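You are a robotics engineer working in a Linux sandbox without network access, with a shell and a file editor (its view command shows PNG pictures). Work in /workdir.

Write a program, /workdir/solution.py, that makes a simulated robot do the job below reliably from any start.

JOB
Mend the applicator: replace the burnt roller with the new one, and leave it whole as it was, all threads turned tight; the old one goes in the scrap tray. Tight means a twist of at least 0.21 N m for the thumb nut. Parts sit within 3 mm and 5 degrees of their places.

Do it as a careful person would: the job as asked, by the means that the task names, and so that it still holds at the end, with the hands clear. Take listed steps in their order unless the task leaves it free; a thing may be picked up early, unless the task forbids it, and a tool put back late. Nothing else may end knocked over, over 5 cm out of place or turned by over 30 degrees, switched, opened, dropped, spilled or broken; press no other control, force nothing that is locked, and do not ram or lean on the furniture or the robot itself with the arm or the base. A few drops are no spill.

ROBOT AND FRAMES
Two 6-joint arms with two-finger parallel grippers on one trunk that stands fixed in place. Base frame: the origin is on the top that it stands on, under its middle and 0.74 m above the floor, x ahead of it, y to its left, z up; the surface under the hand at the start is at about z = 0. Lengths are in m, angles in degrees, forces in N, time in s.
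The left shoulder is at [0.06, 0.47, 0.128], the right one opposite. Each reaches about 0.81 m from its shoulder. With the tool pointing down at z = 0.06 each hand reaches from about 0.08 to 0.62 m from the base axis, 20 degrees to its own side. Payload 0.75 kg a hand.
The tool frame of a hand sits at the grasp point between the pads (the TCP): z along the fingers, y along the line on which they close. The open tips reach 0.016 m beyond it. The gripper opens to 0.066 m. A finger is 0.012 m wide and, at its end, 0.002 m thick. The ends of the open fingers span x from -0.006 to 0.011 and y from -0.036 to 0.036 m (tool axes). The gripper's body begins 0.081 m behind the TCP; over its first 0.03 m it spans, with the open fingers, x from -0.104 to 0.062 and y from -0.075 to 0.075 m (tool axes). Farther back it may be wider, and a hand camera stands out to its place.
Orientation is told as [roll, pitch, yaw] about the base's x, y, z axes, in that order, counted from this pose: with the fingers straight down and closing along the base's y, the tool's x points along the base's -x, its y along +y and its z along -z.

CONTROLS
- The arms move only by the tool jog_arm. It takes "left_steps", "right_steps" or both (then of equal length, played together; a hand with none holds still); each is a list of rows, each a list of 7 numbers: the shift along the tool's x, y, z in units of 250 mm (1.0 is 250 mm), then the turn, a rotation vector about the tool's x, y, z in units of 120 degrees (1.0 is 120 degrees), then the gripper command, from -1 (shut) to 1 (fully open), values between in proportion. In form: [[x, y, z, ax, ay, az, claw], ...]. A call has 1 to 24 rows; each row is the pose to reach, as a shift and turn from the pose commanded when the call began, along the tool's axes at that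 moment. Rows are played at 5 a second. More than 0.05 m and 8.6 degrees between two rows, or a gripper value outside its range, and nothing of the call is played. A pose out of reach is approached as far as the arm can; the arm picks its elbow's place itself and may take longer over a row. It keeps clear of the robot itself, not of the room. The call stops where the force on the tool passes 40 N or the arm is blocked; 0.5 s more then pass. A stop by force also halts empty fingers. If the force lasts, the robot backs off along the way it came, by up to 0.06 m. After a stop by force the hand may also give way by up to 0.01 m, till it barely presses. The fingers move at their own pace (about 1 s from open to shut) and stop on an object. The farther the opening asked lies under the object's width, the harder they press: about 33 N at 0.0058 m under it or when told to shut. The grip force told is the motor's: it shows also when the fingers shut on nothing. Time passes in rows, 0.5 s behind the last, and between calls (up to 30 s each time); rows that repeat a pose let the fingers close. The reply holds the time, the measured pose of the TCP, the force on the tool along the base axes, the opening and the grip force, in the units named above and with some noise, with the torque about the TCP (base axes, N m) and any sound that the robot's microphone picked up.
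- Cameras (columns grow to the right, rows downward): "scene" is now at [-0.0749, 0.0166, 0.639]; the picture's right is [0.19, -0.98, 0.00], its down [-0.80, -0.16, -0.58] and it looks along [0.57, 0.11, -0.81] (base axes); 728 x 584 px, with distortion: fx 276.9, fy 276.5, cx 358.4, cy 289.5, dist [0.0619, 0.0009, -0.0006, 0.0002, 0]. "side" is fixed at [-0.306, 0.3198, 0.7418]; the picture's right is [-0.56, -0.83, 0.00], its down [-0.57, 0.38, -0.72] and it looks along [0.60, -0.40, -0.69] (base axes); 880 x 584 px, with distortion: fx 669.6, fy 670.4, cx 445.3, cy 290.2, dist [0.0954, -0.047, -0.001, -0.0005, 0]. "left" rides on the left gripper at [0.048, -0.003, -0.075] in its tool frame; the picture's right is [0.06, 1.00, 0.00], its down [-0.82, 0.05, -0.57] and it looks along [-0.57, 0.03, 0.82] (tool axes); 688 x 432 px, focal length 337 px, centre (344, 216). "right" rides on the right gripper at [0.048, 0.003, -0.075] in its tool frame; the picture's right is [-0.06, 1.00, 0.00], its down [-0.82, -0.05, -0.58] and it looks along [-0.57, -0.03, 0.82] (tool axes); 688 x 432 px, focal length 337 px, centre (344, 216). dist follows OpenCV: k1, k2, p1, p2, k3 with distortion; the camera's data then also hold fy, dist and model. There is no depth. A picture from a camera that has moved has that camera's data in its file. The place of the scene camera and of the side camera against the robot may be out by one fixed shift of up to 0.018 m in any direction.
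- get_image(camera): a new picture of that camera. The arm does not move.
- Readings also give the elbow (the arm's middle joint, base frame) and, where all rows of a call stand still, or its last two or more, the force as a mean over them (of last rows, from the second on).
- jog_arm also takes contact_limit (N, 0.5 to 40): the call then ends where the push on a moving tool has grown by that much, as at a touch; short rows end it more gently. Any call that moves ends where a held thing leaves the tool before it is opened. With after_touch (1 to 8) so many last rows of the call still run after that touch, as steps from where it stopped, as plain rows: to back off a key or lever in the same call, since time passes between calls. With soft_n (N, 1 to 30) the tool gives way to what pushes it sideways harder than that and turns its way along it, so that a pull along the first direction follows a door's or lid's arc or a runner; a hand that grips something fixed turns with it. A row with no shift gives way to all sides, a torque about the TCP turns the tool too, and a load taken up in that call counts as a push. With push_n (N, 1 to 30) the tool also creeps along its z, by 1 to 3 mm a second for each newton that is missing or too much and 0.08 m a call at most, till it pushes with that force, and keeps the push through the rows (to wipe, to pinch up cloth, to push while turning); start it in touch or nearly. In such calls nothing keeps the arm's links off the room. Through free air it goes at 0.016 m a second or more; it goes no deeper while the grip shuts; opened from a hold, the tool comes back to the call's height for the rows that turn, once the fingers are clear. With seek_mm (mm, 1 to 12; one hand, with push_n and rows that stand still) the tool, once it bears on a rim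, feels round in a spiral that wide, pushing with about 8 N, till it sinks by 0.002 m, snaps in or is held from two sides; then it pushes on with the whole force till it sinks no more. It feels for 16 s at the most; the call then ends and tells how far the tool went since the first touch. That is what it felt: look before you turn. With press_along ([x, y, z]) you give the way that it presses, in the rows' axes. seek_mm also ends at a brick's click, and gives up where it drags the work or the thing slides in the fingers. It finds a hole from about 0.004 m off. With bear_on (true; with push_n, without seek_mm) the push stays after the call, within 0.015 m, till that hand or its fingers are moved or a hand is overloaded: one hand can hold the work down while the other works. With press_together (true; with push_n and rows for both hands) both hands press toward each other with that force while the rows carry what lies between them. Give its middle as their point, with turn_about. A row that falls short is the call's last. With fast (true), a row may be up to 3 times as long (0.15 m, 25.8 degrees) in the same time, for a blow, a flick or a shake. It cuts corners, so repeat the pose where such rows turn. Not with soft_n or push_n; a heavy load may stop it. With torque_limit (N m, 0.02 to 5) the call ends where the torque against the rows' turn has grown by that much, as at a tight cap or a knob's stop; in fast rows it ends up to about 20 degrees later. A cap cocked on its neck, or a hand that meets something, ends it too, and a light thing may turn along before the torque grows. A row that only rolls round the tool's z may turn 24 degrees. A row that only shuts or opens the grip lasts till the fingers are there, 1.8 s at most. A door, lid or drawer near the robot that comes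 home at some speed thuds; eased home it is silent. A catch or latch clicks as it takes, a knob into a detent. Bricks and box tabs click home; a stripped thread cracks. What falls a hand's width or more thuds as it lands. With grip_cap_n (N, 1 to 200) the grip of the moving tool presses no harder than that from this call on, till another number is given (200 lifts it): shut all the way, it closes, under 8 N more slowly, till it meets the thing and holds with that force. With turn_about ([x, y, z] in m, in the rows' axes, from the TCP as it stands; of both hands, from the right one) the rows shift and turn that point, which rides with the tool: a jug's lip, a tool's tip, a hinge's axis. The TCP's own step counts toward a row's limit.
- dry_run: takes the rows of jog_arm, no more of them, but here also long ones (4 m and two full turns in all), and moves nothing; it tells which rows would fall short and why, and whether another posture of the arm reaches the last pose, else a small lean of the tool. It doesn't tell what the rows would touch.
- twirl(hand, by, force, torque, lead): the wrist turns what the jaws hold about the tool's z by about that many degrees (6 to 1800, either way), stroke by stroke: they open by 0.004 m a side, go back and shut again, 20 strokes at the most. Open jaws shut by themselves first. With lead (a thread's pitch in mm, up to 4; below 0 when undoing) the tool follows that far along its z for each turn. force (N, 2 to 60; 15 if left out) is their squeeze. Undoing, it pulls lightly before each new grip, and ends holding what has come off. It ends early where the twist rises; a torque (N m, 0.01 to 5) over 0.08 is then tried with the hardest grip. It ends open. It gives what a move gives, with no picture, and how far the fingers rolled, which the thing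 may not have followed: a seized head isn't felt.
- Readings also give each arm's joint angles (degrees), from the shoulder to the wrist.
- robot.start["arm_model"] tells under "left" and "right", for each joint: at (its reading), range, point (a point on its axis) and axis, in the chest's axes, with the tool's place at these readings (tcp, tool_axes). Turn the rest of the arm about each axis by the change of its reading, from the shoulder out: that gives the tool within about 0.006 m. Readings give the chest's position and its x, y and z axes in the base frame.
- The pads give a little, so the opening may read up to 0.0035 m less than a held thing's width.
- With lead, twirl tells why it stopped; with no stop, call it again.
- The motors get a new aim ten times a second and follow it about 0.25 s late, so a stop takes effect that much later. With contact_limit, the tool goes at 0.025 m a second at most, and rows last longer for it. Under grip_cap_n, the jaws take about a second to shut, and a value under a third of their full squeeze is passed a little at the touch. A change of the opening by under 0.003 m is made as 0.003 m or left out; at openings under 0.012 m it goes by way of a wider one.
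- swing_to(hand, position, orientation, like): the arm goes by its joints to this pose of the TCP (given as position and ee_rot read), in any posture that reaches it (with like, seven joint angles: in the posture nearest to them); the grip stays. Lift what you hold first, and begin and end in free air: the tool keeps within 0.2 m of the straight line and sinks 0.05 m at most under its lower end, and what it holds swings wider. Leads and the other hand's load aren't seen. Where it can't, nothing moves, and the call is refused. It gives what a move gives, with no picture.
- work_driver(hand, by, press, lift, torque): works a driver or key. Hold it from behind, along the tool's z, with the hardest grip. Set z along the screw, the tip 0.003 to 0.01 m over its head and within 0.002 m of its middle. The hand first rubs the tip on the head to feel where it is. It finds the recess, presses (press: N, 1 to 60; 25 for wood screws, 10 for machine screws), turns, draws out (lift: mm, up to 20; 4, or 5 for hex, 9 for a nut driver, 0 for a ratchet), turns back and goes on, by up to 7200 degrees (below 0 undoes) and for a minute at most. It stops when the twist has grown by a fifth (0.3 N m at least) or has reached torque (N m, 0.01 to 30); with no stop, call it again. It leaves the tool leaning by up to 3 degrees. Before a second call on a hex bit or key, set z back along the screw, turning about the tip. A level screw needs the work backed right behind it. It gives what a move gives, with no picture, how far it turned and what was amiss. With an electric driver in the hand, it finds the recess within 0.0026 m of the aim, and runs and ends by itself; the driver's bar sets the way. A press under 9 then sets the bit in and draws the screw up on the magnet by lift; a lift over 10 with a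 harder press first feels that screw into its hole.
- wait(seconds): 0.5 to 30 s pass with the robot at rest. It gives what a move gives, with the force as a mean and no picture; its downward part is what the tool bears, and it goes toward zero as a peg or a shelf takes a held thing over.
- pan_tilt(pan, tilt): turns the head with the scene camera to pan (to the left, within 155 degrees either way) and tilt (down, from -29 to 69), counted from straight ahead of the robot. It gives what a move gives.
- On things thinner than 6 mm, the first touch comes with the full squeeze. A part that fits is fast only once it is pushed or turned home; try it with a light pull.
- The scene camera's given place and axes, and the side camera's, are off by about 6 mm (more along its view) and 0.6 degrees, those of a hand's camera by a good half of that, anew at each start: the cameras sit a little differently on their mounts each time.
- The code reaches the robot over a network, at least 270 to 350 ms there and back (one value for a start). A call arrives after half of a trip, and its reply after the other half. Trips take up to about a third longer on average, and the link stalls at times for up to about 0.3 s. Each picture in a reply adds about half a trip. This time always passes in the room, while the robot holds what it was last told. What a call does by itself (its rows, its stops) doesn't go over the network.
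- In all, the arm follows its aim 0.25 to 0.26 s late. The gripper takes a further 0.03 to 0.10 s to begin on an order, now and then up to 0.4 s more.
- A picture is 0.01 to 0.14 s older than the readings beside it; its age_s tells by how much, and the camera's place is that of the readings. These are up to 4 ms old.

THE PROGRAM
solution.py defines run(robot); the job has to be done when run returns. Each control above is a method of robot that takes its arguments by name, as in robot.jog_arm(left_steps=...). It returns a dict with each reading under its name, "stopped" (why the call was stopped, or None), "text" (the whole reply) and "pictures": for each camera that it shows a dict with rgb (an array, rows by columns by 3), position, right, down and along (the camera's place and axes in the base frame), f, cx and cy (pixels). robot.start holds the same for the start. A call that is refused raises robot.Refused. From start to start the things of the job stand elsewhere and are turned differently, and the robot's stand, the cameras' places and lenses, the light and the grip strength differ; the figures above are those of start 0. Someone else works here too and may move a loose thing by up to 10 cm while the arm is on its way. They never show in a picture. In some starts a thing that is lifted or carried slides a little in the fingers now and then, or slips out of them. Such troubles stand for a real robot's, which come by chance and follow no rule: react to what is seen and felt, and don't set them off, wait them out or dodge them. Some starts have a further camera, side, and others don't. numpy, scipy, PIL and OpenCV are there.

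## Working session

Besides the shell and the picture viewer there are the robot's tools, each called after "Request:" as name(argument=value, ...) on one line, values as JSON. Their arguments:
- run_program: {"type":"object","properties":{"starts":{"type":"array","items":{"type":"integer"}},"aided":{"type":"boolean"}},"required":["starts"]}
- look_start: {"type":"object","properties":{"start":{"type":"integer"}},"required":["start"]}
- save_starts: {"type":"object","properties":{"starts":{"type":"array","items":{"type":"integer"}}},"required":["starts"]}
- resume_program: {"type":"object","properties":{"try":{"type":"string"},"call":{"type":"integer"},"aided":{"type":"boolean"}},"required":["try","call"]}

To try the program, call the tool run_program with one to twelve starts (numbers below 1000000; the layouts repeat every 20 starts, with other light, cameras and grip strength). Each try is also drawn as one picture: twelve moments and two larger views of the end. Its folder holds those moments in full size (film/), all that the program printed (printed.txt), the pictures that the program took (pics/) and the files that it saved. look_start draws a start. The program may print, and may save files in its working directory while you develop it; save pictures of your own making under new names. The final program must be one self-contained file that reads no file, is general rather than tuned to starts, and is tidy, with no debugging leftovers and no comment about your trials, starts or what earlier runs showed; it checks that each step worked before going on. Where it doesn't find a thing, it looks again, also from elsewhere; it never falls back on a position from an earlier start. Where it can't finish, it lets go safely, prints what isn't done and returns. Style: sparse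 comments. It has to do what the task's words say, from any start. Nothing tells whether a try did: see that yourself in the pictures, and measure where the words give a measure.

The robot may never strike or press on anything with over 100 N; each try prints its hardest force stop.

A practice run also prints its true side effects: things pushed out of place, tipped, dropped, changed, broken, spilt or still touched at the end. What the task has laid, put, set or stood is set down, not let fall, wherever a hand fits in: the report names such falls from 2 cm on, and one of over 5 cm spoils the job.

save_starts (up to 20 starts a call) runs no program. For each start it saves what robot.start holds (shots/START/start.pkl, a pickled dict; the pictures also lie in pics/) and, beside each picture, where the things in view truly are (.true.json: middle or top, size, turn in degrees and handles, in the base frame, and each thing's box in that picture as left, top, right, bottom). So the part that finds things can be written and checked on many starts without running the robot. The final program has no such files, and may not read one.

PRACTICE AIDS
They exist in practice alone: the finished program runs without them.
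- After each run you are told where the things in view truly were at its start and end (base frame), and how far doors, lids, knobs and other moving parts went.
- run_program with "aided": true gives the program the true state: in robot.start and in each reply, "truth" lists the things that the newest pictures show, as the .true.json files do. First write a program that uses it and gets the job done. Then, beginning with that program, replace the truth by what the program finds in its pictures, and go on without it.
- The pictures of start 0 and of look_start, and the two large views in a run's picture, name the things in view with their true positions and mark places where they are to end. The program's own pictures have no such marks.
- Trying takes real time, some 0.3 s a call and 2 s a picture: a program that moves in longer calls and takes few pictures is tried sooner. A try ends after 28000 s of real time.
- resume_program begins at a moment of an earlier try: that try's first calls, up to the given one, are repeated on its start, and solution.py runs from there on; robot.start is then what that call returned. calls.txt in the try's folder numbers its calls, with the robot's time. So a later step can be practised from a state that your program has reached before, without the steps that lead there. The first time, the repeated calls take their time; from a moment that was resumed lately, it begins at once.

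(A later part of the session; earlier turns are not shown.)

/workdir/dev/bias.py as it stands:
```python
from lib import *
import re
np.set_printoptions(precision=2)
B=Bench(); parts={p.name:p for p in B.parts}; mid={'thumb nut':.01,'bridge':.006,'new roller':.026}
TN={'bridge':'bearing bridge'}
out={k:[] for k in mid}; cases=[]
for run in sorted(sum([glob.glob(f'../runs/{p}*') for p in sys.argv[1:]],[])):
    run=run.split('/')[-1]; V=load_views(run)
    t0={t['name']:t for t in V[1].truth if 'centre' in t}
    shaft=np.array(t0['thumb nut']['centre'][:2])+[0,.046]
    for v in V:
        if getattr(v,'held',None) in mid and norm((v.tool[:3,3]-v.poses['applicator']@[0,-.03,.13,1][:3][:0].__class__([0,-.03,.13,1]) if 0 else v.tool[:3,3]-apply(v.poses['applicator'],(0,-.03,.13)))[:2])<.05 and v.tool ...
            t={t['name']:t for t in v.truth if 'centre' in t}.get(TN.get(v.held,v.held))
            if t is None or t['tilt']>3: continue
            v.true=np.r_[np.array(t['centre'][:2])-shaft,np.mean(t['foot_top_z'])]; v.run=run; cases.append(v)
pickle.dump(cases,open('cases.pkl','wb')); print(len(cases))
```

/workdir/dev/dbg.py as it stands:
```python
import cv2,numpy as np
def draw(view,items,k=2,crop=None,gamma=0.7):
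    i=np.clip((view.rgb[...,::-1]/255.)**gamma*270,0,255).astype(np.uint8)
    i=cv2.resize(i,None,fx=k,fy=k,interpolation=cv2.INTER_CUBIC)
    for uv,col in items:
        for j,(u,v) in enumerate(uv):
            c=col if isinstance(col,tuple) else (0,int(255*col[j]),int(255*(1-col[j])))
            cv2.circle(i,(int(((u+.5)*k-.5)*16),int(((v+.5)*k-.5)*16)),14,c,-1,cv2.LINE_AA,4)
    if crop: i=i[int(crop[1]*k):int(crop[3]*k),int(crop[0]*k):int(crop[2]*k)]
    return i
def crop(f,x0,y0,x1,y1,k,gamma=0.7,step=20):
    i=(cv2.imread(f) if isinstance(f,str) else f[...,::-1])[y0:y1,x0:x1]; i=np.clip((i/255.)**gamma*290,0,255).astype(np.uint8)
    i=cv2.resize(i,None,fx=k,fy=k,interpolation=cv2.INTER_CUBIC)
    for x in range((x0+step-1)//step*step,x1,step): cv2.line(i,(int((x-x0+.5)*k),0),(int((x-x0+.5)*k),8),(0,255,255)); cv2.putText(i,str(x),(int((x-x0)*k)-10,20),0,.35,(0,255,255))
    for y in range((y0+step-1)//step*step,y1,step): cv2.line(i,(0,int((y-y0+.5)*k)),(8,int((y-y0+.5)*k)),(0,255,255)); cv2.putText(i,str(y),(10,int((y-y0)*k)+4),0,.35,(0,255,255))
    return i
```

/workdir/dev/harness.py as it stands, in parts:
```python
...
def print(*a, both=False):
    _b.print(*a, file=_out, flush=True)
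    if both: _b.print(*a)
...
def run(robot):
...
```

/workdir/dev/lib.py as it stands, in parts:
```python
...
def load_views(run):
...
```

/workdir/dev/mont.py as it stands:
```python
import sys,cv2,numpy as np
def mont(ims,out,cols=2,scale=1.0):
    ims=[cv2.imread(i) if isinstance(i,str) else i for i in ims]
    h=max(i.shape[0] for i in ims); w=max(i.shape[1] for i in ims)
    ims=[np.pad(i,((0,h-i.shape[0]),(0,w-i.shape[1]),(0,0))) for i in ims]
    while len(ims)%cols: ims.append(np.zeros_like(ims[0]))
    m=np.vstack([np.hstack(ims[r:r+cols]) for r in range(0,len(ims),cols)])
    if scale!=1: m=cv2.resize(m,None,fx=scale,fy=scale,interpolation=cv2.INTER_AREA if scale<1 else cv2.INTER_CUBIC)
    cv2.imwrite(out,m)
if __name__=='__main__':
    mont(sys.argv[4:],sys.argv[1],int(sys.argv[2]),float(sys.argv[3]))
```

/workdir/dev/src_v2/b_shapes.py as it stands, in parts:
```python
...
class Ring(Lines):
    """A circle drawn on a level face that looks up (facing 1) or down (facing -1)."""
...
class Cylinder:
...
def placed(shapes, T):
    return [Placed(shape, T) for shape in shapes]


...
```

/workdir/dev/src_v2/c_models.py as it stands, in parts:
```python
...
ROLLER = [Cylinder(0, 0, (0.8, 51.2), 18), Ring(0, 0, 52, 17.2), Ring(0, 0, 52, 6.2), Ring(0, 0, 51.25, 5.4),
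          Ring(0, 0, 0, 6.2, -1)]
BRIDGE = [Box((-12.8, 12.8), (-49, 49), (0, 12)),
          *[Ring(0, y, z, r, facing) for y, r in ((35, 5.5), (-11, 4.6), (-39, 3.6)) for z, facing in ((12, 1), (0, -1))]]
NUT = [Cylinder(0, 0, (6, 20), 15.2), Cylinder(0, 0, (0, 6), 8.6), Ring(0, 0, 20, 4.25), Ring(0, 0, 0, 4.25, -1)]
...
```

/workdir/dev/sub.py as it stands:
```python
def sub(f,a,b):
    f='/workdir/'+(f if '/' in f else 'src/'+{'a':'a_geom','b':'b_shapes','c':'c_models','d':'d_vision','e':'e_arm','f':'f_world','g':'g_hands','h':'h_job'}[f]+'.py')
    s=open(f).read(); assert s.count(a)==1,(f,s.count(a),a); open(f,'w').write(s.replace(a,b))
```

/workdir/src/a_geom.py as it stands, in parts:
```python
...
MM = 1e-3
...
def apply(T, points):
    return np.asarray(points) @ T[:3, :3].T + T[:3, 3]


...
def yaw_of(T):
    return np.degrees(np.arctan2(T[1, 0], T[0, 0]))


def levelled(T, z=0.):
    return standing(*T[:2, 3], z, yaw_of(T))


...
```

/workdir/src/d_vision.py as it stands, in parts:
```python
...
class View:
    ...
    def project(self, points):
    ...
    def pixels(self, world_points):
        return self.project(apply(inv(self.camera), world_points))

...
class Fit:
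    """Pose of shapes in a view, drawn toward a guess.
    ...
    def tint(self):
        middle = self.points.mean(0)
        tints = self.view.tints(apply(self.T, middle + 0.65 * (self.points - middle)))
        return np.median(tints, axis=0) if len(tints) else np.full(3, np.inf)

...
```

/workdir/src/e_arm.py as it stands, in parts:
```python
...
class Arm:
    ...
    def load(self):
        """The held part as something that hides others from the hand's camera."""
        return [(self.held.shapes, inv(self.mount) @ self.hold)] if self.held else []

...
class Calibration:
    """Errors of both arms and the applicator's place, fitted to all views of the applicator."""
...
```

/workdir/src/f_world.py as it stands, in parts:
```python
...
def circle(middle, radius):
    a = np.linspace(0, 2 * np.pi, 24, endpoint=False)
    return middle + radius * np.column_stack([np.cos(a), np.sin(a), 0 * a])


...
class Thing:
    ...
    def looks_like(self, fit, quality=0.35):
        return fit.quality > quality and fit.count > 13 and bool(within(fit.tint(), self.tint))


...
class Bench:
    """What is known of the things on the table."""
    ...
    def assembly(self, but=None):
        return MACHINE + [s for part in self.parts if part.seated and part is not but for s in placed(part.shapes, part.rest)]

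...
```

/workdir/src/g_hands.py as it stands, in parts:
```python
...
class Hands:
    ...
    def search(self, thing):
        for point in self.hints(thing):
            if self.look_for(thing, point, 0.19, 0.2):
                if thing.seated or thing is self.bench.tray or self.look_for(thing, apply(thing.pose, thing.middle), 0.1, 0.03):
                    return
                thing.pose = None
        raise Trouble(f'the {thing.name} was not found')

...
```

```bash
cd /workdir/dev && cat sub.py && python bias.py 017 018 019 && cat > bias4.py <<'E'
from lib import *
np.set_printoptions(precision=2)
cases=[v for v in pickle.load(open('cases.pkl','rb')) if v.run!='019_start9']
B=Bench(); parts={p.name:p for p in B.parts}; mid={'thumb nut':.01,'bridge':.006,'new roller':.026}
def test(name,shapes0,tag):
    out=[]
    for v in cases:
        if v.held!=name: continue
        for p in B.parts: p.seated=p.name in v.seated
        shapes, pads = placed(shapes0, v.hold), (0.002, 0, 0.006)
        h=Fit(v, shapes, inv(v.mount), (3, 0.7, 3, 0.5, 0.5, 1.5), pads).search(30)
        H=h.T@v.hold
        if not hasattr(v,'m'): v.m=Fit(v,B.assembly(),inv(v.camera)@v.poses['applicator'],(2,2,2,1,1,1),Calibration.PIVOT,[(shapes0,H)]).search(16)
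        m=v.m
        est=apply(inv(m.T)@H,(0,0,mid[v.held])); R=(inv(m.T)@inv(v.mount))[:3,:3]
        out.append([*(R.T@(v.true-est)/MM),h.quality])
    out=np.array(out); print(tag,len(out),'median',np.median(out,0),'sd',out.std(0))
for r in (15.2,15.0,14.8):
  for top in (None,14.4):
    for hole in (4.25,4.0):
        sh=[Cylinder(0, 0, (6, 20 if top is None else 19.2), r), Cylinder(0, 0, (0, 6), 8.6), Ring(0, 0, 20, hole), Ring(0, 0, 0, 4.25, -1)]+([Ring(0,0,20,top)] if top else [])
        test('thumb nut',sh,(r,top,hole))
test('bridge',BRIDGE,'bridge'); test('new roller',ROLLER,'roller')
E
python bias4.py
```

```text
def sub(f,a,b):
    f='/workdir/'+(f if '/' in f else 'src/'+{'a':'a_geom','b':'b_shapes','c':'c_models','d':'d_vision','e':'e_arm','f':'f_world','g':'g_hands','h':'h_job'}[f]+'.py')
    s=open(f).read(); assert s.count(a)==1,(f,s.count(a),a); open(f,'w').write(s.replace(a,b))
74
(15.2, None, 4.25) 20 median [ 0.59 -0.52 -0.87  0.64] sd [0.67 0.43 0.62 0.05]
(15.2, None, 4.0) 20 median [ 0.52 -0.51 -0.77  0.58] sd [0.66 0.43 0.62 0.06]
(15.2, 14.4, 4.25) 20 median [-0.19 -0.62  1.03  0.61] sd [0.44 0.42 0.72 0.03]
(15.2, 14.4, 4.0) 20 median [-0.26 -0.61  1.14  0.6 ] sd [0.45 0.42 0.75 0.03]
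(15.0, None, 4.25) 20 median [ 0.13 -0.57  0.02  0.63] sd [0.66 0.44 0.62 0.04]
(15.0, None, 4.0) 20 median [ 0.03 -0.56  0.12  0.62] sd [0.65 0.43 0.62 0.06]
(15.0, 14.4, 4.25) 20 median [-0.66 -0.64  1.65  0.63] sd [0.43 0.42 0.69 0.03]
(15.0, 14.4, 4.0) 20 median [-0.73 -0.65  1.79  0.62] sd [0.43 0.42 0.69 0.03]
(14.8, None, 4.25) 20 median [-0.39 -0.61  0.88  0.64] sd [0.63 0.44 0.63 0.04]
(14.8, None, 4.0) 20 median [-0.48 -0.61  1.03  0.64] sd [0.63 0.43 0.63 0.05]
(14.8, 14.4, 4.25) 20 median [-0.99 -0.67  2.23  0.63] sd [0.46 0.42 0.63 0.03]
(14.8, 14.4, 4.0) 20 median [-1.1  -0.67  2.37  0.63] sd [0.46 0.43 0.64 0.03]
bridge 20 median [ 0.62 -0.07 -0.35  0.84] sd [2.05 0.48 1.37 0.08]
roller 14 median [ 0.32 -0.12  0.11  0.73] sd [0.54 0.51 0.31 0.07]
```

```bash
cd /workdir/dev && python - <<'E'
from lib import *
V=load_views('019_start6')
v=[v for v in V if v.n==281][0]
i=cv2.resize(np.clip((v.rgb[...,::-1]/255)**.55*260,0,255).astype(np.uint8),None,fx=4,fy=4,interpolation=cv2.INTER_CUBIC)
h=Fit(v, placed(NUT,v.hold), inv(v.mount), (3, 0.7, 3, 0.5, 0.5, 1.5), (0.002,0,0.006)).search(30)
for (a,b),c in zip(v.project(apply(h.T,h.points)),h.hits): cv2.circle(i,(int((a*4+1.5)*16),int((b*4+1.5)*16)),30,(0,int(255*c),int(255*(1-c))),-1,cv2.LINE_AA,4)
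cv2.imwrite('m.png',i[150:1100,800:2000])
E
```

```text
(no output)
```

View /workdir/dev/m.png

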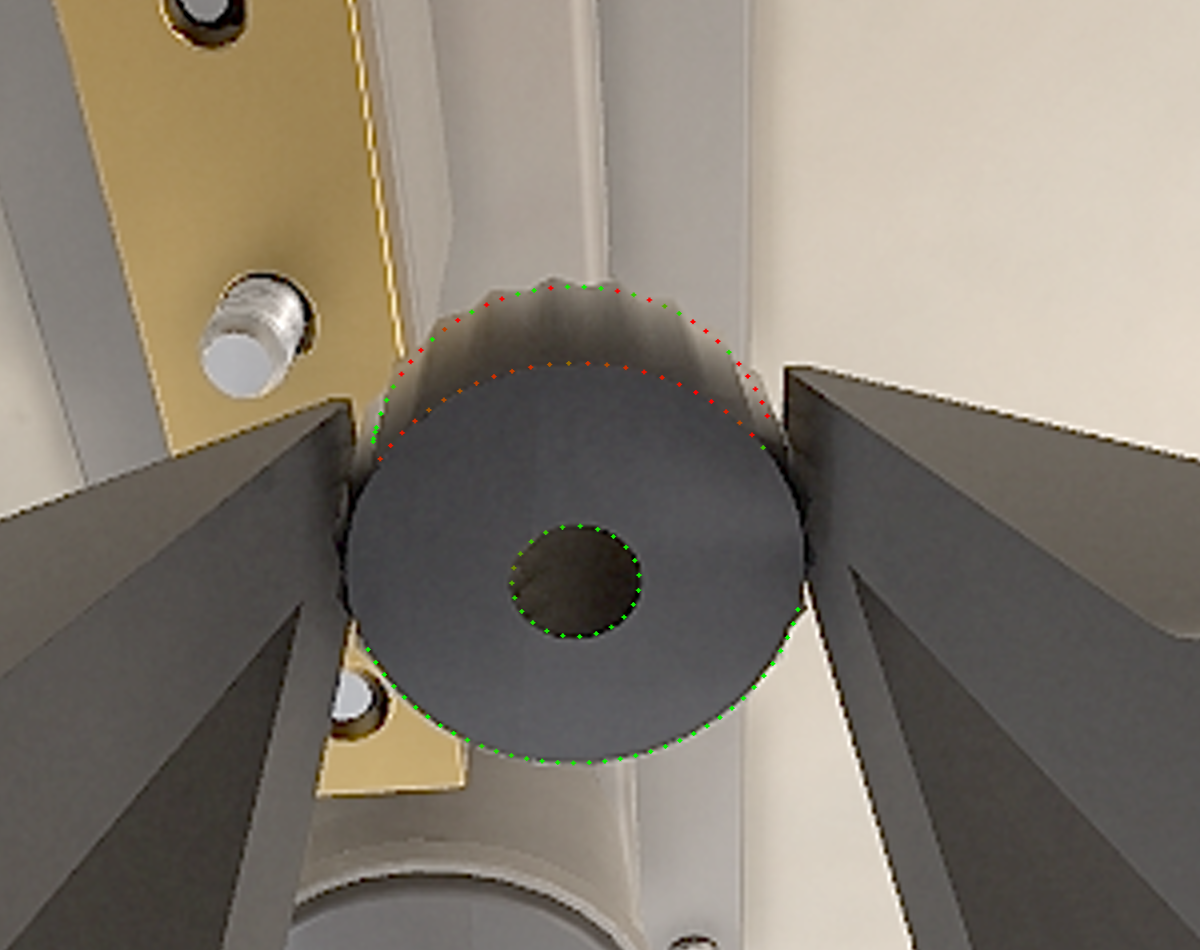

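```bash
cd /workdir/dev && python - <<'E'
from sub import sub
sub('c','NUT = [Cylinder(0, 0, (6, 20), 15.2)','NUT = [Cylinder(0, 0, (6, 20), 15)')
E
cat > bias5.py <<'E'
from lib import *
np.set_printoptions(precision=2)
cases=[v for v in pickle.load(open('cases.pkl','rb')) if v.run!='019_start9']
B=Bench(); parts={p.name:p for p in B.parts}; mid={'thumb nut':.01,'bridge':.006,'new roller':.026}
ims=[]
for name in mid:
  for v in cases:
    if v.held!=name: continue
    shapes0=parts[name].shapes
    for p in B.parts: p.seated=p.name in v.seated
    shapes, pads = placed(shapes0, v.hold), (0.002, 0, 0.006)
    h=Fit(v, shapes, inv(v.mount), (3, 0.7, 3, 0.5, 0.5, 1.5), pads).search(30)
    H=h.T@v.hold
    m=Fit(v,B.assembly(),inv(v.camera)@v.poses['applicator'],(2,2,2,1,1,1),Calibration.PIVOT,[(shapes0,H)]).search(16)
    est=apply(inv(m.T)@H,(0,0,mid[v.held])); R=(inv(m.T)@inv(v.mount))[:3,:3]
    print(name,v.run,v.n,'tool',R.T@(v.true-est)/MM,'world',(v.true-est)/MM,'est',est/MM,'yaw %.0f'%yaw_of(v.tool))
    if name=='thumb nut' and v.run[:3]=='019':
        k=6; c=v.project(apply(m.T,(0,-.046,.106)))
        i=cv2.resize(np.clip((v.rgb[...,::-1]/255)**.8*260,0,255).astype(np.uint8),None,fx=k,fy=k,interpolation=cv2.INTER_CUBIC)
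        for (a,b),q in zip(v.project(apply(m.T,m.points)),m.hits): cv2.circle(i,(int(((a+.5)*k-.5)*16),int(((b+.5)*k-.5)*16)),30,(0,int(255*q),int(255*(1-q))),-1,cv2.LINE_AA,4)
        c=(c*k).astype(int); ims.append(i[c[1]-180:c[1]+180,c[0]-200:c[0]+200])
cv2.imwrite('m.png',np.vstack([np.hstack(ims[j:j+3]) for j in (0,3,6)]))
E
python bias5.py
```

```text
thumb nut 017_start0 234 tool [ 0.18 -0.8   0.06] world [ 0.8  -0.18 -0.07] est [ -0.8  -44.82 145.07] yaw -89
thumb nut 017_start0 242 tool [ 1.37 -0.15 -0.03] world [ 0.14 -1.37  0.02] est [  1.86 -41.63 142.48] yaw -89
thumb nut 017_start16 234 tool [-0.59 -0.38 -0.17] world [0.38 0.59 0.17] est [  0.62 -45.59 143.83] yaw -91
thumb nut 017_start3 226 tool [-0.48 -0.32  0.27] world [ 0.31  0.48 -0.27] est [  1.69 -46.48 143.77] yaw -89
thumb nut 017_start5 233 tool [-0.6   0.07 -0.44] world [ 0.07 -0.59  0.45] est [ -0.07 -46.41 142.55] yaw 89
thumb nut 018_start10 232 tool [ 0.19 -0.54  0.52] world [ 0.54 -0.19 -0.53] est [  0.46 -45.81 143.53] yaw -90
thumb nut 018_start11 222 tool [-0.03 -0.77  0.71] world [ 0.77  0.04 -0.71] est [ -1.77 -46.04 142.71] yaw -89
thumb nut 018_start11 229 tool [-0.22 -0.67  0.23] world [ 0.66  0.23 -0.23] est [  0.34 -44.23 143.73] yaw -89
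thumb nut 018_start14 227 tool [ 0.08 -1.    0.12] world [ 1.   -0.09 -0.12] est [ -3.   -43.91 143.12] yaw -90
thumb nut 018_start14 240 tool [ 0.53 -1.06  0.12] world [ 1.06 -0.54 -0.13] est [  0.94 -45.46 144.63] yaw -90
thumb nut 018_start7 246 tool [ 0.84 -0.66  0.45] world [ 0.65 -0.85 -0.45] est [ -0.65 -46.15 142.45] yaw -90
thumb nut 019_start1 251 tool [ 0.2  -0.69 -1.47] world [ 0.69 -0.22  1.47] est [-27.69 -44.78 142.03] yaw -90
thumb nut 019_start13 250 tool [-0.29 -0.63 -1.1 ] world [0.63 0.28 1.1 ] est [-28.63 -46.28 143.4 ] yaw -90
thumb nut 019_start2 248 tool [-0.06 -0.46 -0.53] world [0.46 0.05 0.53] est [-29.46 -46.05 140.47] yaw -90
thumb nut 019_start2 258 tool [ 0.33  0.36 -0.96] world [-0.36 -0.35  0.95] est [-27.64 -44.65 142.05] yaw -89
thumb nut 019_start6 281 tool [0.35 0.43 0.22] world [-0.43 -0.35 -0.21] est [-29.57 -44.65 143.21] yaw -90
thumb nut 019_start6 290 tool [ 2.29  0.41 -1.5 ] world [-0.39 -2.31  1.46] est [-27.61 -44.69 142.54] yaw -90
thumb nut 019_start8 271 tool [-0.08 -0.65  0.15] world [ 0.65  0.08 -0.15] est [-28.65 -45.08 142.65] yaw -90
thumb nut 019_start8 283 tool [-0.11 -0.18 -0.31] world [0.18 0.1  0.31] est [-27.18 -45.1  144.19] yaw -89
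thumb nut 019_start8 292 tool [ 0.17 -0.59 -0.16] world [ 0.59 -0.18  0.14] est [-25.59 -44.82 143.36] yaw -90
bridge 017_start0 204 tool [ 1.6  -0.11 -1.23] world [ 0.12 -1.6   1.24] est [  1.88 -33.4  140.26] yaw -89
bridge 017_start16 203 tool [ 2.03  0.31 -1.42] world [-0.3  -2.02  1.44] est [  1.3  -31.98 134.06] yaw -91
bridge 017_start3 194 tool [0.42 0.15 0.75] world [-0.15 -0.41 -0.76] est [ -0.85 -34.59 138.76] yaw -88
bridge 017_start5 197 tool [ 0.43  0.71 -0.57] world [0.71 0.45 0.56] est [ -0.71 -35.45 136.44] yaw 90
bridge 018_start10 199 tool [-0.67  0.34 -0.36] world [-0.34  0.67  0.36] est [  1.34 -35.67 135.64] yaw -90
bridge 018_start11 192 tool [ 1.39 -0.03 -0.79] world [ 0.05 -1.38  0.82] est [ -2.05 -33.62 137.68] yaw -89
bridge 018_start14 196 tool [ 1.58 -0.67 -0.7 ] world [ 0.7  -1.57  0.69] est [  0.3  -34.43 137.81] yaw -89
bridge 018_start6 201 tool [ 1.2  -0.53 -0.33] world [ 0.53 -1.2   0.33] est [  0.47 -32.8  136.17] yaw -90
bridge 018_start6 235 tool [-8.19  1.08  4.98] world [-1.04  9.59  0.05] est [  0.04 -38.59 140.45] yaw -90
bridge 018_start7 216 tool [ 1.27 -0.18 -1.82] world [ 0.2  -1.23  1.84] est [  0.8  -33.77 133.66] yaw -89
bridge 019_start1 218 tool [ 0.97 -0.31 -0.65] world [ 0.31 -0.96  0.66] est [-28.31 -35.04 137.84] yaw -90
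bridge 019_start13 219 tool [ 0.55 -0.14 -0.41] world [ 0.15 -0.54  0.42] est [-28.15 -34.46 136.08] yaw -90
bridge 019_start2 216 tool [ 0.45 -0.13 -0.13] world [ 0.13 -0.44  0.14] est [-27.13 -34.56 135.36] yaw -89
bridge 019_start6 214 tool [ 0.38 -0.54  0.52] world [ 0.53 -0.39 -0.53] est [-28.53 -34.61 140.53] yaw -90
bridge 019_start6 222 tool [-0.32 -0.85  1.25] world [ 0.83  0.32 -1.26] est [-27.83 -33.32 137.76] yaw -90
bridge 019_start6 237 tool [-0.14  0.14  0.82] world [-0.16  0.15 -0.81] est [-26.84 -32.15 139.31] yaw -90
bridge 019_start6 249 tool [ 0.92 -0.64  0.53] world [ 0.64 -0.91 -0.54] est [-27.64 -33.09 138.54] yaw -89
bridge 019_start8 199 tool [0.14 0.13 0.07] world [-0.13 -0.14 -0.07] est [-26.87 -33.86 137.07] yaw -89
bridge 019_start8 224 tool [ 0.74  0.33 -0.15] world [-0.33 -0.75  0.05] est [-27.67 -33.25 138.95] yaw -89
bridge 019_start8 236 tool [ 0.7   0.46 -0.63] world [-0.45 -0.78  0.53] est [-26.55 -34.22 137.97] yaw -89
new roller 017_start0 157 tool [-0.24  0.31  0.03] world [-0.31  0.24 -0.03] est [ -0.69   0.76 144.03] yaw -89
new roller 017_start16 155 tool [0.47 0.53 0.54] world [-0.62 -0.23 -0.6 ] est [  0.62   2.23 141.6 ] yaw -106
new roller 017_start3 151 tool [ 0.54 -0.37  0.41] world [ 0.36 -0.55 -0.41] est [ -0.36   1.55 139.91] yaw -90
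new roller 017_start5 148 tool [ 1.59 -1.59  0.35] world [-1.93  1.04 -0.58] est [  0.93  -0.04 138.08] yaw 104
new roller 018_start10 149 tool [ 0.85 -0.2   0.27] world [-0.4   0.72 -0.41] est [  0.4   -0.72 139.91] yaw 105
new roller 018_start11 150 tool [-0.27  0.   -0.14] world [-0.    0.27  0.14] est [ -1.     1.73 139.36] yaw -89
new roller 018_start14 153 tool [ 1.02 -0.44  0.26] world [ 0.44 -1.02 -0.24] est [ -2.44   1.02 137.24] yaw -89
new roller 018_start6 158 tool [-0.55 -0.51  0.25] world [ 0.52  0.54 -0.27] est [  1.48   1.46 138.77] yaw -91
new roller 018_start7 153 tool [-0.13 -0.12 -0.14] world [0.15 0.07 0.15] est [ -1.15  -0.07 139.35] yaw -105
new roller 019_start1 160 tool [ 0.28 -0.02 -0.21] world [ 0.02 -0.27  0.22] est [-28.02   0.27 137.78] yaw -90
new roller 019_start13 155 tool [ 0.37 -0.01  0.02] world [ 0.01 -0.37 -0.02] est [-29.01   1.37 139.52] yaw -90
new roller 019_start2 173 tool [ 0.17  0.5  -0.35] world [-0.54 -0.09  0.33] est [-27.46   8.09 138.67] yaw -105
new roller 019_start6 167 tool [ 0.21 -0.49  0.19] world [ 0.49 -0.21 -0.18] est [-29.49   1.21 140.18] yaw -90
new roller 019_start8 155 tool [ 0.55 -0.11 -0.62] world [ 0.11 -0.54  0.63] est [-29.11   1.54 139.37] yaw -90
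```

View /workdir/dev/m.png

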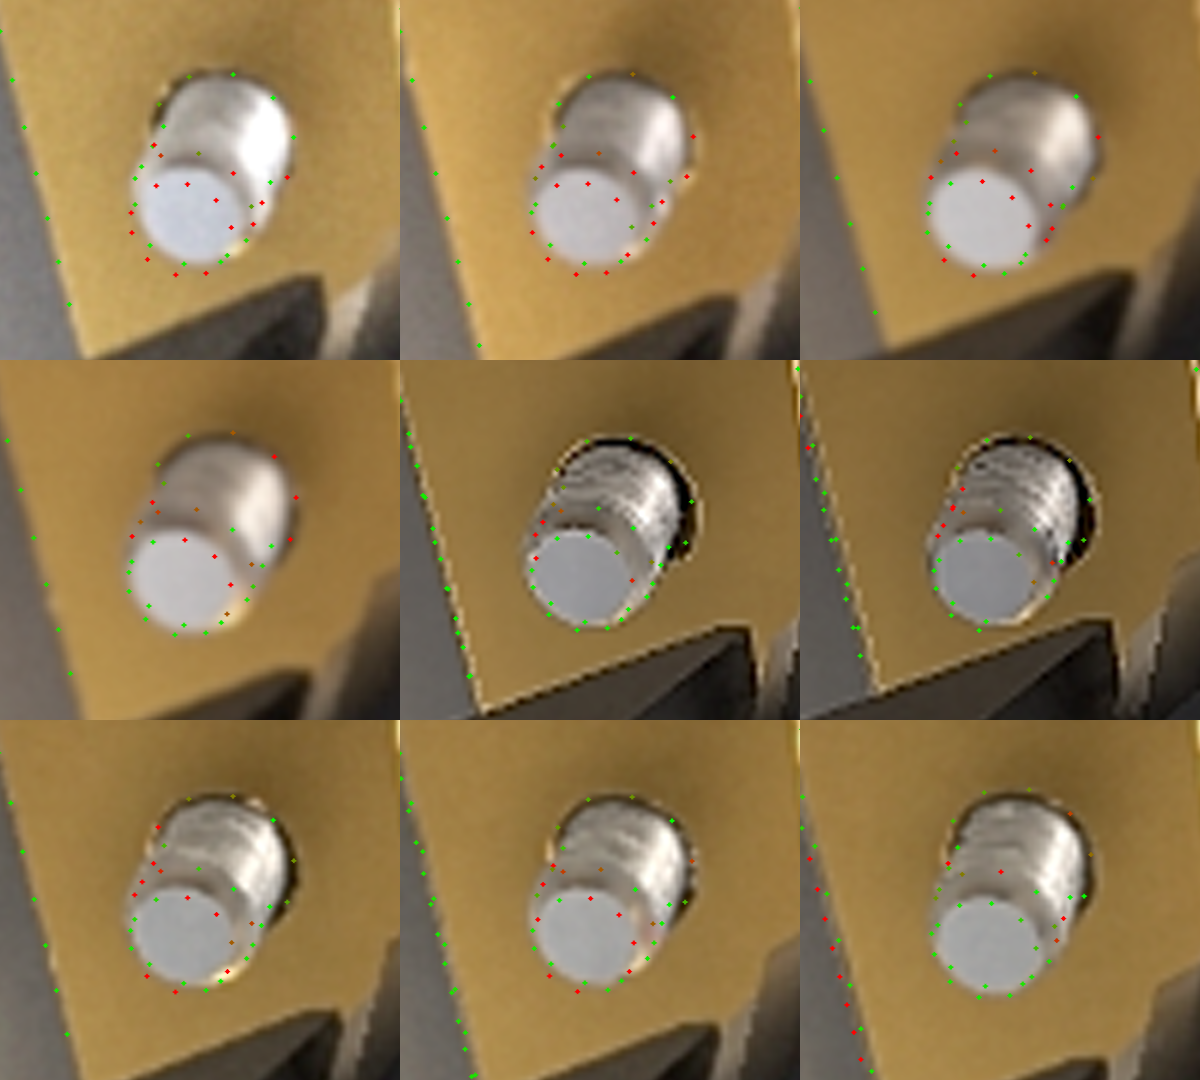

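```bash
cd /workdir/runs && for k in "spot bridge" "spot thumb nut" "spot new roller" "spot burnt roller" "spot scrap tray" "hold bridge" "hold thumb nut" "hold new roller" "hold burnt roller" "on_pins bridge" "on_pins thumb nut" "on_pins new roller" "sight "; do echo -n "$k: "; cat 01[789]*/detail.txt | grep "$k" | grep -o " q 0\.[0-9]*" | sort -n -k2 | awk '{a[NR]=$2} END{printf "n=%d low: ",NR; for(i=1;i<=8;i++) printf "%s ",a[i]; print " med " a[int(NR/2)]}'; done; sed -n '/inspect/,$p' 019_start1/detail.txt | cut -c1-220; grep -n "bridge" 019_start9/detail.txt | cut -c1-220 | head -20
```

```text
spot bridge: n=44 low: 0.48 0.49 0.51 0.66 0.67 0.68 0.71 0.71  med 0.78
spot thumb nut: n=32 low: 0.57 0.57 0.57 0.58 0.59 0.59 0.59 0.60  med 0.61
spot new roller: n=33 low: 0.40 0.41 0.43 0.46 0.47 0.47 0.47 0.48  med 0.54
spot burnt roller: n=6 low: 0.45 0.50 0.52 0.52 0.56 0.60    med 0.52
spot scrap tray: n=24 low: 0.50 0.56 0.62 0.72 0.72 0.72 0.73 0.73  med 0.74
hold bridge: n=92 low: 0.36 0.37 0.39 0.39 0.40 0.40 0.40 0.48  med 0.83
hold thumb nut: n=69 low: 0.59 0.60 0.61 0.62 0.62 0.62 0.62 0.62  med 0.68
hold new roller: n=30 low: 0.48 0.49 0.54 0.61 0.61 0.63 0.63 0.63  med 0.71
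hold burnt roller: n=47 low: 0.66 0.67 0.67 0.69 0.69 0.70 0.70 0.70  med 0.76
on_pins bridge: n=14 low: 0.61 0.61 0.68 0.70 0.76 0.80 0.81 0.81  med 0.81
on_pins thumb nut: n=75 low: 0.60 0.60 0.61 0.62 0.63 0.63 0.64 0.64  med 0.69
on_pins new roller: n=15 low: 0.45 0.51 0.51 0.53 0.55 0.56 0.56 0.57  med 0.56
sight : n=324 low: 0.42 0.45 0.45 0.45 0.45 0.47 0.47 0.47  med 0.61
== #331 t=650 inspect 
   #332 right to [150.0 -280.2 260.0 | yaw -135.0 lean 0.0] miss [-1.3  0.7  0.6 -0.   0.1 -0.1] F [5.5, 7.6, 5.6] w 50.2
== #333 t=654 search scrap tray
== #333 t=654 look_for scrap tray
   #335 left to [186.2 209.0 190.0 | yaw 115.8 lean 0.0] miss [-0.2  2.4 -3.7  0.8  0.4  0.3] F [-1.4, 0.4, 2.8] w 65.6
  #336 find scrap tray q 0.80 n 135 x [ 1.4 -1.1 -2.1 -0.2 -0.   2.2] [196.3 189.9 -2.1 | yaw 98.2 lean 0.2] [196. 190.  -2.] true [0.198, 0.196] z [0.0, 0.03] yaw -82.0 tilt 0
== #336 t=658 search burnt roller
== #336 t=658 look_for burnt roller
   #338 left to [187.4 209.1 190.0 | yaw 116.0 lean 0.0] miss [ 0.3 -0.8 -0.2  0.2 -0.1 -0. ] F [0.8, 0.3, -5.9] w 65.6
  #339 find burnt roller q 0.62 n 127 x [-0.5  0.9  4.4  0.1  0.1 -0. ] [198.5 190.7 5.4 | yaw -0.0 lean 0.1] [199. 191.  31.] true [0.202, 0.195] z [0.004, 0.056] yaw -52.0 tilt 0
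== #339 t=663 look_for burnt roller
   #341 left to [189.6 208.6 100.0 | yaw 116.4 lean 0.0] miss [ 1.2 -1.3 -5.2  0.3  0.2 -0.2] F [-0.2, -0.8, 6.1] w 65.6
  #342 find burnt roller q 0.66 n 193 x [-1.9  2.7  5.1 -0.1  0.  -0. ] [197.9 190.1 6.1 | yaw -0.0 lean 0.1] [198. 190.  32.] true [0.202, 0.195] z [0.004, 0.056] yaw -52.0 tilt 0
== #342 t=670 leave 
   #343 left to [150.0 279.8 260.0 | yaw 135.0 lean 0.0] miss [-1.3  2.3 -0.8 -0.  -0.1  0.1] F [2.6, -1.7, -6.6] w 65.6
Done.
!! #197 Trouble in spot: the bridge is not where it was
calls 343 pictures 47 cpu 32 time 673.9
65:== #93 t=206 park bridge
66:  plan bridge ('right', 'tilt 0', '[219.0 -58.7 104.5 | yaw -90.0 lean 0.3]', '[268.0 -286.1 18.0 | yaw -120.0 lean 0.0]')
67:== #93 t=206 take right bridge
75:  #102 hold bridge q 0.87 n 173 x [-0.4  0.1  1.2 -0.  -0.6 -0.4]  in tool [16.1  0.  19.6] [ 0.012  0.    -1.   ] true [0.231, -0.075] z [0.128, 0.142] yaw -90.0 tilt 1 is [220.4 -74.2 127.6 | yaw 0.6 lean 0.2]
78:  #104 hold bridge q 0.85 n 177 x [ 0.4 -0.2 -0.6  0.1  0.4  0.1]  in tool [16.6 -0.2 18.9] [ 0.005  0.002 -1.   ] true [0.27, -0.3] z [0.066, 0.08] yaw -120.0 tilt 1 is [259.9 -299.6 66.1 | yaw -29.8 lean 0.5]
91:  #115 spot bridge q 0.85 n 123 x [ 2.5  1.3 -1.3 -0.1  0.1  0.6] [262.5 -298.7 -1.3 | yaw -29.4 lean 0.1] [-0.58  0.21  0.63] true [0.273, -0.299] z [0.0, 0.012] yaw -120.0 tilt 0
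179:== #190 t=362 mount bridge
180:== #190 t=362 fetch bridge
181:  plan bridge ('right', 'tilt 0', '[260.3 -302.6 16.7 | yaw -119.4 lean 0.1]', '[227.5 -84.7 104.7 | yaw -90.8 lean 0.1]')
182:== #190 t=362 take right bridge
185:  #194 spot bridge q 0.86 n 110 x [ 1.2 -6.3 -1.  -0.1  0.1 -1.3] [263.7 -305.0 -2.3 | yaw -30.7 lean 0.2] [-0.53  0.21  0.61] true [0.273, -0.299] z [0.0, 0.012] yaw -120.0 tilt 0
187:  #196 find bridge q 0.48 n 109 x [-2.4  1.7 -1.3 -0.1 -0.  -5.3] [202.8 -296.6 -1.3 | yaw 144.7 lean 0.1] [ 203. -297.    5.] true [0.24, -0.251] z [0.0, 0.012] yaw -124.0 tilt 0
188:  #196 spot bridge q 0.48 n 109 x [-2.4  1.7 -1.3 -0.1 -0.  -5.3] [202.8 -296.6 -1.3 | yaw 144.7 lean 0.1] [-0.13  0.19  0.58] true [0.24, -0.251] z [0.0, 0.012] yaw -124.0 tilt 0
189:!! #196 Trouble in take: the bridge lies elsewhere now
190:Setback: the bridge lies elsewhere now.
193:== #197 t=379 mount bridge
194:== #197 t=379 fetch bridge
195:  plan bridge ('right', 'tilt 0', '[210.6 -285.6 16.7 | yaw -125.3 lean 0.1]', '[227.3 -93.7 104.7 | yaw 89.2 lean 0.1]')
196:== #197 t=379 take right bridge
198:  #200 spot bridge q 0.49 n 93 x [ 1.4 -1.7 -0.9 -0.   0.   0.4] [204.2 -298.4 -2.2 | yaw 145.1 lean 0.1] [-0.5   0.21  0.61] true [0.24, -0.251] z [0.0, 0.012] yaw -124.0 tilt 0
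```

```bash
cd /workdir/dev && sed -n '/scrap /,/mount new/p' ../runs/019_start1/detail.txt | cut -c1-200 | grep -v " to \[" ; cat > t_insp.py <<'E'
from lib import *
np.set_printoptions(precision=2)
ims=[]
for run in sorted(glob.glob('../runs/019*')):
    run=run.split('/')[-1]; V=load_views(run); B=Bench()
    heads=[v for v in V if v.name=='scene']; v=heads[-1]
    if v.n<300: continue
    w=[w for w in V if w.n<v.n and hasattr(w,'poses')][-1]
    for t in (B.machine,B.leaflet,B.tray,*B.parts): t.pose=w.poses.get(t.name)
    for p in B.parts: p.seated=p.name in w.seated
    fit=B.fit(v,B.machine,B.machine.pose,(20,20,12,.5,.5,2)).search(30); v.camera=levelled(B.machine.pose)@inv(fit.T)
    f=B.fit(v,B.old,B.old.pose,(10,10,3,1,1,5)).search(10)
    print(run,'machine q %.2f'%fit.quality,'q %.2f'%f.quality,f.count,f.x,f.tint(),B.old.looks_like(f))
    k=6; c=v.pixels(apply(B.old.pose,B.old.middle))
    i=cv2.resize(v.rgb[...,::-1].astype(np.uint8),None,fx=k,fy=k,interpolation=cv2.INTER_CUBIC)
    for (a,b),q in zip(v.project(apply(f.T,f.points)),f.hits): cv2.circle(i,(int(((a+.5)*k-.5)*16),int(((b+.5)*k-.5)*16)),30,(0,int(255*q),int(255*(1-q))),-1,cv2.LINE_AA,4)
    c=(c*k).astype(int); ims.append(i[c[1]-180:c[1]+180,c[0]-150:c[0]+150])
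cv2.imwrite('m.png',np.hstack(ims))
E
python t_insp.py
```

```text
  #5 find scrap tray q 0.79 n 66 x [-0.5  2.  -1.8  0.   0.1  2.1] [188.0 177.8 -1.8 | yaw 98.1 lean 0.1] [188. 178.  -2.] true [0.198, 0.196] z [0.0, 0.03] yaw -82.0 tilt 0
  #5 find new roller q 0.66 n 53 x [ 1.5 -0.6  0.  -0.   0.   0. ] [180.6 -238.2 0.0 | yaw 0.0 lean 0.0] [ 181. -238.   26.] true [0.19, -0.222] z [0.0, 0.052] yaw 37.0 tilt 0
== #5 t=9 unscrew 
  #7 sight right q 0.56 n 722 x [ 4.2 21.9  2.6  1.6  0.7 -1.8] [273.5 -45.5 0.0 | yaw 0.0 lean 0.0] [-0.  0.  0. -0.  0. -0.]
  #9 sight right q 0.63 n 603 x [ 1.7  0.6 -0.2  0.5 -0.5 -0. ] [272.6 -46.4 -0.0 | yaw -0.3 lean 0.2] [ 0.6  0.4 -0.   0.2 -0.1 -0. ]
  #11 sight right q 0.57 n 667 x [ 0.1  0.8 -0.6  0.  -0.5  0. ] [271.3 -46.8 -0.4 | yaw -0.5 lean 0.2] [ 0.3  0.3 -0.4  0.  -0.2 -0. ]
  #14 sight right q 0.54 n 433 x [-0.3  1.1 -0.  -0.1  0.2 -0.1] [271.5 -46.2 -0.0 | yaw -0.5 lean 0.1] [-0.2  0.4 -0.  -0.   0.1 -0.1]
  #14 on_pins thumb nut q 0.67 n 103 x [-0.2 -0.  -0.6 -0.  -0.1  0. ] [271.1 -92.1 98.4 | yaw -0.5 lean 0.1] [-1.81 -0.04 -0.15] true [0.28, -0.086] z [0.099, 0.119] yaw -90.0 tilt 0
   #17 right grip w 30.5 F 33.0 at [271.3 -92.7 119.2 | yaw 131.0 lean 0.1]
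   #21 right grip w 31.1 F 33.0 at [271.3 -92.6 119.9 | yaw 129.8 lean 0.3]
   #25 right grip w 30.8 F 33.1 at [271.1 -92.5 121.2 | yaw 129.3 lean 0.7]
   #29 right grip w 30.5 F 33.3 at [271.8 -93.3 121.7 | yaw 128.7 lean 1.1]
   #35 right grip w 30.5 F 33.0 at [270.7 -91.8 123.4 | yaw 131.0 lean 0.5]
   #39 right grip w 31.1 F 33.1 at [271.7 -92.7 122.8 | yaw 130.1 lean 0.5]
   #43 right grip w 30.8 F 32.3 at [271.3 -92.6 122.5 | yaw 129.6 lean 0.6]
   #47 right grip w 30.5 F 32.9 at [271.0 -92.6 123.1 | yaw 129.3 lean 0.4]
   #51 right grip w 31.1 F 32.9 at [271.1 -92.1 123.5 | yaw 128.7 lean 0.7]
   #55 right grip w 30.8 F 32.7 at [271.1 -92.2 123.5 | yaw 128.3 lean 0.8]
   #61 right grip w 30.2 F 32.9 at [271.0 -92.4 127.4 | yaw 130.8 lean 0.1]
   #65 right grip w 30.8 F 33.4 at [270.3 -90.8 127.7 | yaw 130.1 lean 0.3]
  #72 sight right q 0.57 n 417 x [ 0.6  0.  -0.3 -0.1 -0.2 -0.1] [272.4 -46.6 -0.3 | yaw -0.4 lean 0.1] [ 0.5 -0.1 -0.3 -0.  -0.1 -0.1]
  #72 on_pins thumb nut q 0.74 n 100 x [-0.1 -0.2  7.   0.1 -0.   0. ] [271.8 -92.8 105.7 | yaw -0.4 lean 0.2] [-1.8  -0.03 -0.16] true [0.28, -0.086] z [0.107, 0.127] yaw 14.0 tilt 0
== #72 t=173 park thumb nut
  plan thumb nut ('right', 'tilt 0', '[271.8 -92.5 125.7 | yaw -90.4 lean 0.1]', '[80.0 -180.0 20.0 | yaw -90.0 lean 0.0]')
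== #72 t=173 take right thumb nut
  #76 sight right q 0.62 n 605 x [ 0.   0.9 -0.9  0.6 -0.2  0.1] [272.1 -46.1 -0.6 | yaw -0.1 lean 0.5] [ 0.1  1.2 -0.6  0.4 -0.1  0.1]
   #80 right grip w 30.2 F 33.3 at [271.0 -94.7 124.1 | yaw -90.2 lean 0.1]
  #82 hold thumb nut q 0.70 n 111 x [ 0.4 -0.2  0.2 -0.   0.4  0.1]  in tool [-1.2 -0.2 18.3] [ 0.001  0.002 -1.   ] true [0.279, -0.087] z [0.131, 0.151] yaw 12.0 tilt 0 is [270.3 -94.0 129.7 | yaw 8
== #82 t=193 set_down right
  #84 hold thumb nut q 0.76 n 111 x [ 0.2  0.  -0.2  0.   0.4  0. ]  in tool [-0.9 -0.2 18.1] [-0.007  0.002 -1.   ] true [0.084, -0.172] z [0.064, 0.084] yaw 12.0 tilt 0 is [78.6 -182.1 61.5 | yaw 90
  #84 floor (96, np.float64(0.9896907216494846))
  #92 lower ends -1.5 above
== #92 t=209 let_go right
  #95 spot thumb nut q 0.64 n 97 x [ 0.7  1.7 -1.8 -0.4 -0.  -0. ] [80.7 -178.4 -1.8 | yaw 90.0 lean 0.4] [-1.49 -0.06 -0.17] true [0.086, -0.168] z [0.0, 0.02] yaw 12.0 tilt 0
== #95 t=213 park bridge
  plan bridge ('right', 'tilt 0', '[271.8 -65.9 104.3 | yaw -90.1 lean 0.5]', '[238.0 -346.1 18.0 | yaw -120.0 lean 0.0]')
== #95 t=213 take right bridge
  #98 sight right q 0.62 n 500 x [0.2 0.1 1.  0.2 0.1 0. ] [273.1 -44.6 0.7 | yaw -0.2 lean 0.2] [-0.   0.3  0.7  0.2  0.1  0. ]
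   #102 right grip w 25.4 F 32.9 at [273.3 -65.7 105.9 | yaw -90.2 lean 0.2]
  #104 hold bridge q 0.76 n 182 x [ 0.3 -0.3  0.6  0.   0.3 -0.3]  in tool [14.5 -0.4 18.8] [-0.001  0.002 -1.   ] true [0.28, -0.075] z [0.131, 0.143] yaw -90.0 tilt 0 is [273.5 -80.1 131.0 | yaw 0.0
== #104 t=229 set_down right
  #106 hold bridge q 0.86 n 183 x [ 0.1  0.2  0.2  0.1 -0.2  0.1]  in tool [14.6 -0.2 19. ] [ 0.002  0.003 -1.   ] true [0.237, -0.357] z [0.067, 0.08] yaw -120.0 tilt 0 is [228.0 -362.0 65.9 | yaw -3
  #106 floor (0, np.float64(0.0))
  #113 lower ends -1.2 above
== #113 t=244 let_go right
  #116 spot bridge q 0.82 n 127 x [ 1.5  1.3 -1.6 -0.4  0.2 -0. ] [231.5 -358.8 -1.6 | yaw -30.0 lean 0.5] [-0.56  0.21  0.59] true [0.24, -0.354] z [0.0, 0.012] yaw -120.0 tilt 0
== #116 t=248 scrap 
== #116 t=248 fetch burnt roller
  plan burnt roller ('left', 'tilt 10', '[273.9 -47.3 72.2 | yaw 104.8 lean 9.8]', '[190.1 176.3 41.5 | yaw 143.1 lean 10.0]')
== #116 t=248 take left burnt roller
  #119 sight left q 0.60 n 661 x [ 1.9 -0.2  6.  -2.4  2.4  3.6] [269.4 -42.2 -0.0 | yaw 0.4 lean 0.1] [-0.1 -0.1 -0.  -0.1  0.   0. ]
  #121 sight left q 0.62 n 688 x [-1.4 -0.3 -0.8  0.1  0.3  0.1] [270.8 -42.0 -0.3 | yaw 0.0 lean 0.1] [-0.4 -0.1 -0.3  0.   0.1  0. ]
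  #123 sight left q 0.61 n 597 x [ 0.5  0.1  0.  -0.  -0.3  0.1] [270.4 -41.5 0.0 | yaw 0.3 lean 0.1] [ 0.3  0.   0.   0.  -0.1  0.1]
  #126 sight left q 0.56 n 612 x [-1.3  0.2  0.4 -0.2  0.2 -0.1] [272.4 -42.1 0.2 | yaw -0.4 lean 0.2] [-0.5 -0.2  0.2 -0.2  0.1 -0.1]
   #130 left grip w 34.6 F 33.4 at [272.2 -42.8 71.0 | yaw 104.5 lean 9.6]
  #132 hold burnt roller q 0.79 n 262 x [ 0.3  0.1  0.6 -0.1 -0.7  0.1]  in tool [ 6.7  0.1 36.8] [-0.151 -0.005 -0.988] true [0.28, -0.041] z [0.113, 0.165] yaw -90.0 tilt 0 is [272.3 -41.7 112.9 | y
  #134 hold burnt roller q 0.81 n 263 x [ 0.1 -0.  -0.2  0.1 -0.1 -0.2]  in tool [ 6.8  0.  36.6] [-0.15  -0.002 -0.989] true [0.184, 0.199] z [0.135, 0.194] yaw -81.0 tilt 9 is [177.6 200.8 141.7 | y
  #134 spot scrap tray q 0.81 n 59 x [ 6.9 13.2 -0.9 -0.   0.1 -0.1] [194.9 191.0 -2.8 | yaw 98.0 lean 0.1] [-0.91  0.77  0.01] true [0.198, 0.196] z [0.0, 0.03] yaw -82.0 tilt 0
== #134 t=288 set_down left
  #136 hold burnt roller q 0.69 n 261 x [-0.1 -0.   0.1 -0.  -0.1  0.1]  in tool [ 6.6  0.  36.6] [-0.148 -0.003 -0.989] true [0.2, 0.196] z [0.064, 0.116] yaw -51.0 tilt 0 is [194.2 191.9 66.7 | yaw 
  #136 floor (83, np.float64(0.9880952380952381))
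  #142 lower ends 1.4 above
== #142 t=300 let_go left
  #145 spot burnt roller q 0.52 n 205 x [ 1.3  0.1  1.9 -0.1  0.1 -0. ] [196.1 191.1 5.9 | yaw -37.0 lean 0.1] [-0.95  0.34  0.27] true [0.202, 0.195] z [0.004, 0.056] yaw -52.0 tilt 0
== #145 t=304 mount new roller
== #333 t=654 search scrap tray
== #333 t=654 look_for scrap tray
  #336 find scrap tray q 0.80 n 135 x [ 1.4 -1.1 -2.1 -0.2 -0.   2.2] [196.3 189.9 -2.1 | yaw 98.2 lean 0.2] [196. 190.  -2.] true [0.198, 0.196] z [0.0, 0.03] yaw -82.0 tilt 0
== #336 t=658 search burnt roller
== #336 t=658 look_for burnt roller
  #339 find burnt roller q 0.62 n 127 x [-0.5  0.9  4.4  0.1  0.1 -0. ] [198.5 190.7 5.4 | yaw -0.0 lean 0.1] [199. 191.  31.] true [0.202, 0.195] z [0.004, 0.056] yaw -52.0 tilt 0
== #339 t=663 look_for burnt roller
  #342 find burnt roller q 0.66 n 193 x [-1.9  2.7  5.1 -0.1  0.  -0. ] [197.9 190.1 6.1 | yaw -0.0 lean 0.1] [198. 190.  32.] true [0.202, 0.195] z [0.004, 0.056] yaw -52.0 tilt 0
== #342 t=670 leave 
Done.
!! #197 Trouble in spot: the bridge is not where it was
calls 343 pictures 47 cpu 32 time 673.9
019_start1 machine q 0.64 q 0.87 55 [ 2.39  1.61 -0.2   0.01  0.04 -0.  ] [-0.92  0.19  0.01] False
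019_start13 machine q 0.62 q 0.95 54 [-0.79 -1.51 -0.4   0.    0.01  0.  ] [-0.55  0.08 -0.09] False
019_start2 machine q 0.61 q 0.83 54 [-0.48 -2.41 -0.4   0.02 -0.02  0.  ] [-1.13  0.24  0.02] FalseTraceback (most recent call last):
  File "/workdir/dev/t_insp.py", line 12, in <module>
    f=B.fit(v,B.old,B.old.pose,(10,10,3,1,1,5)).search(10)
      ~~~~~^^^^^^^^^^^^^^^^^^^^^^^^^^^^^^^^^^^^
  File "/workdir/src/f_world.py", line 157, in fit
    return Fit(view, shapes, inv(view.camera) @ T, slack, thing.middle, [(self.solids(thing), inv(view.camera)), *others],
                             ~~~~~~~~~~~~~~~~~^~~
ValueError: matmul: Input operand 1 does not have enough dimensions (has 0, gufunc core with signature (n?,k),(k,m?)->(n?,m?) requires 1)
```

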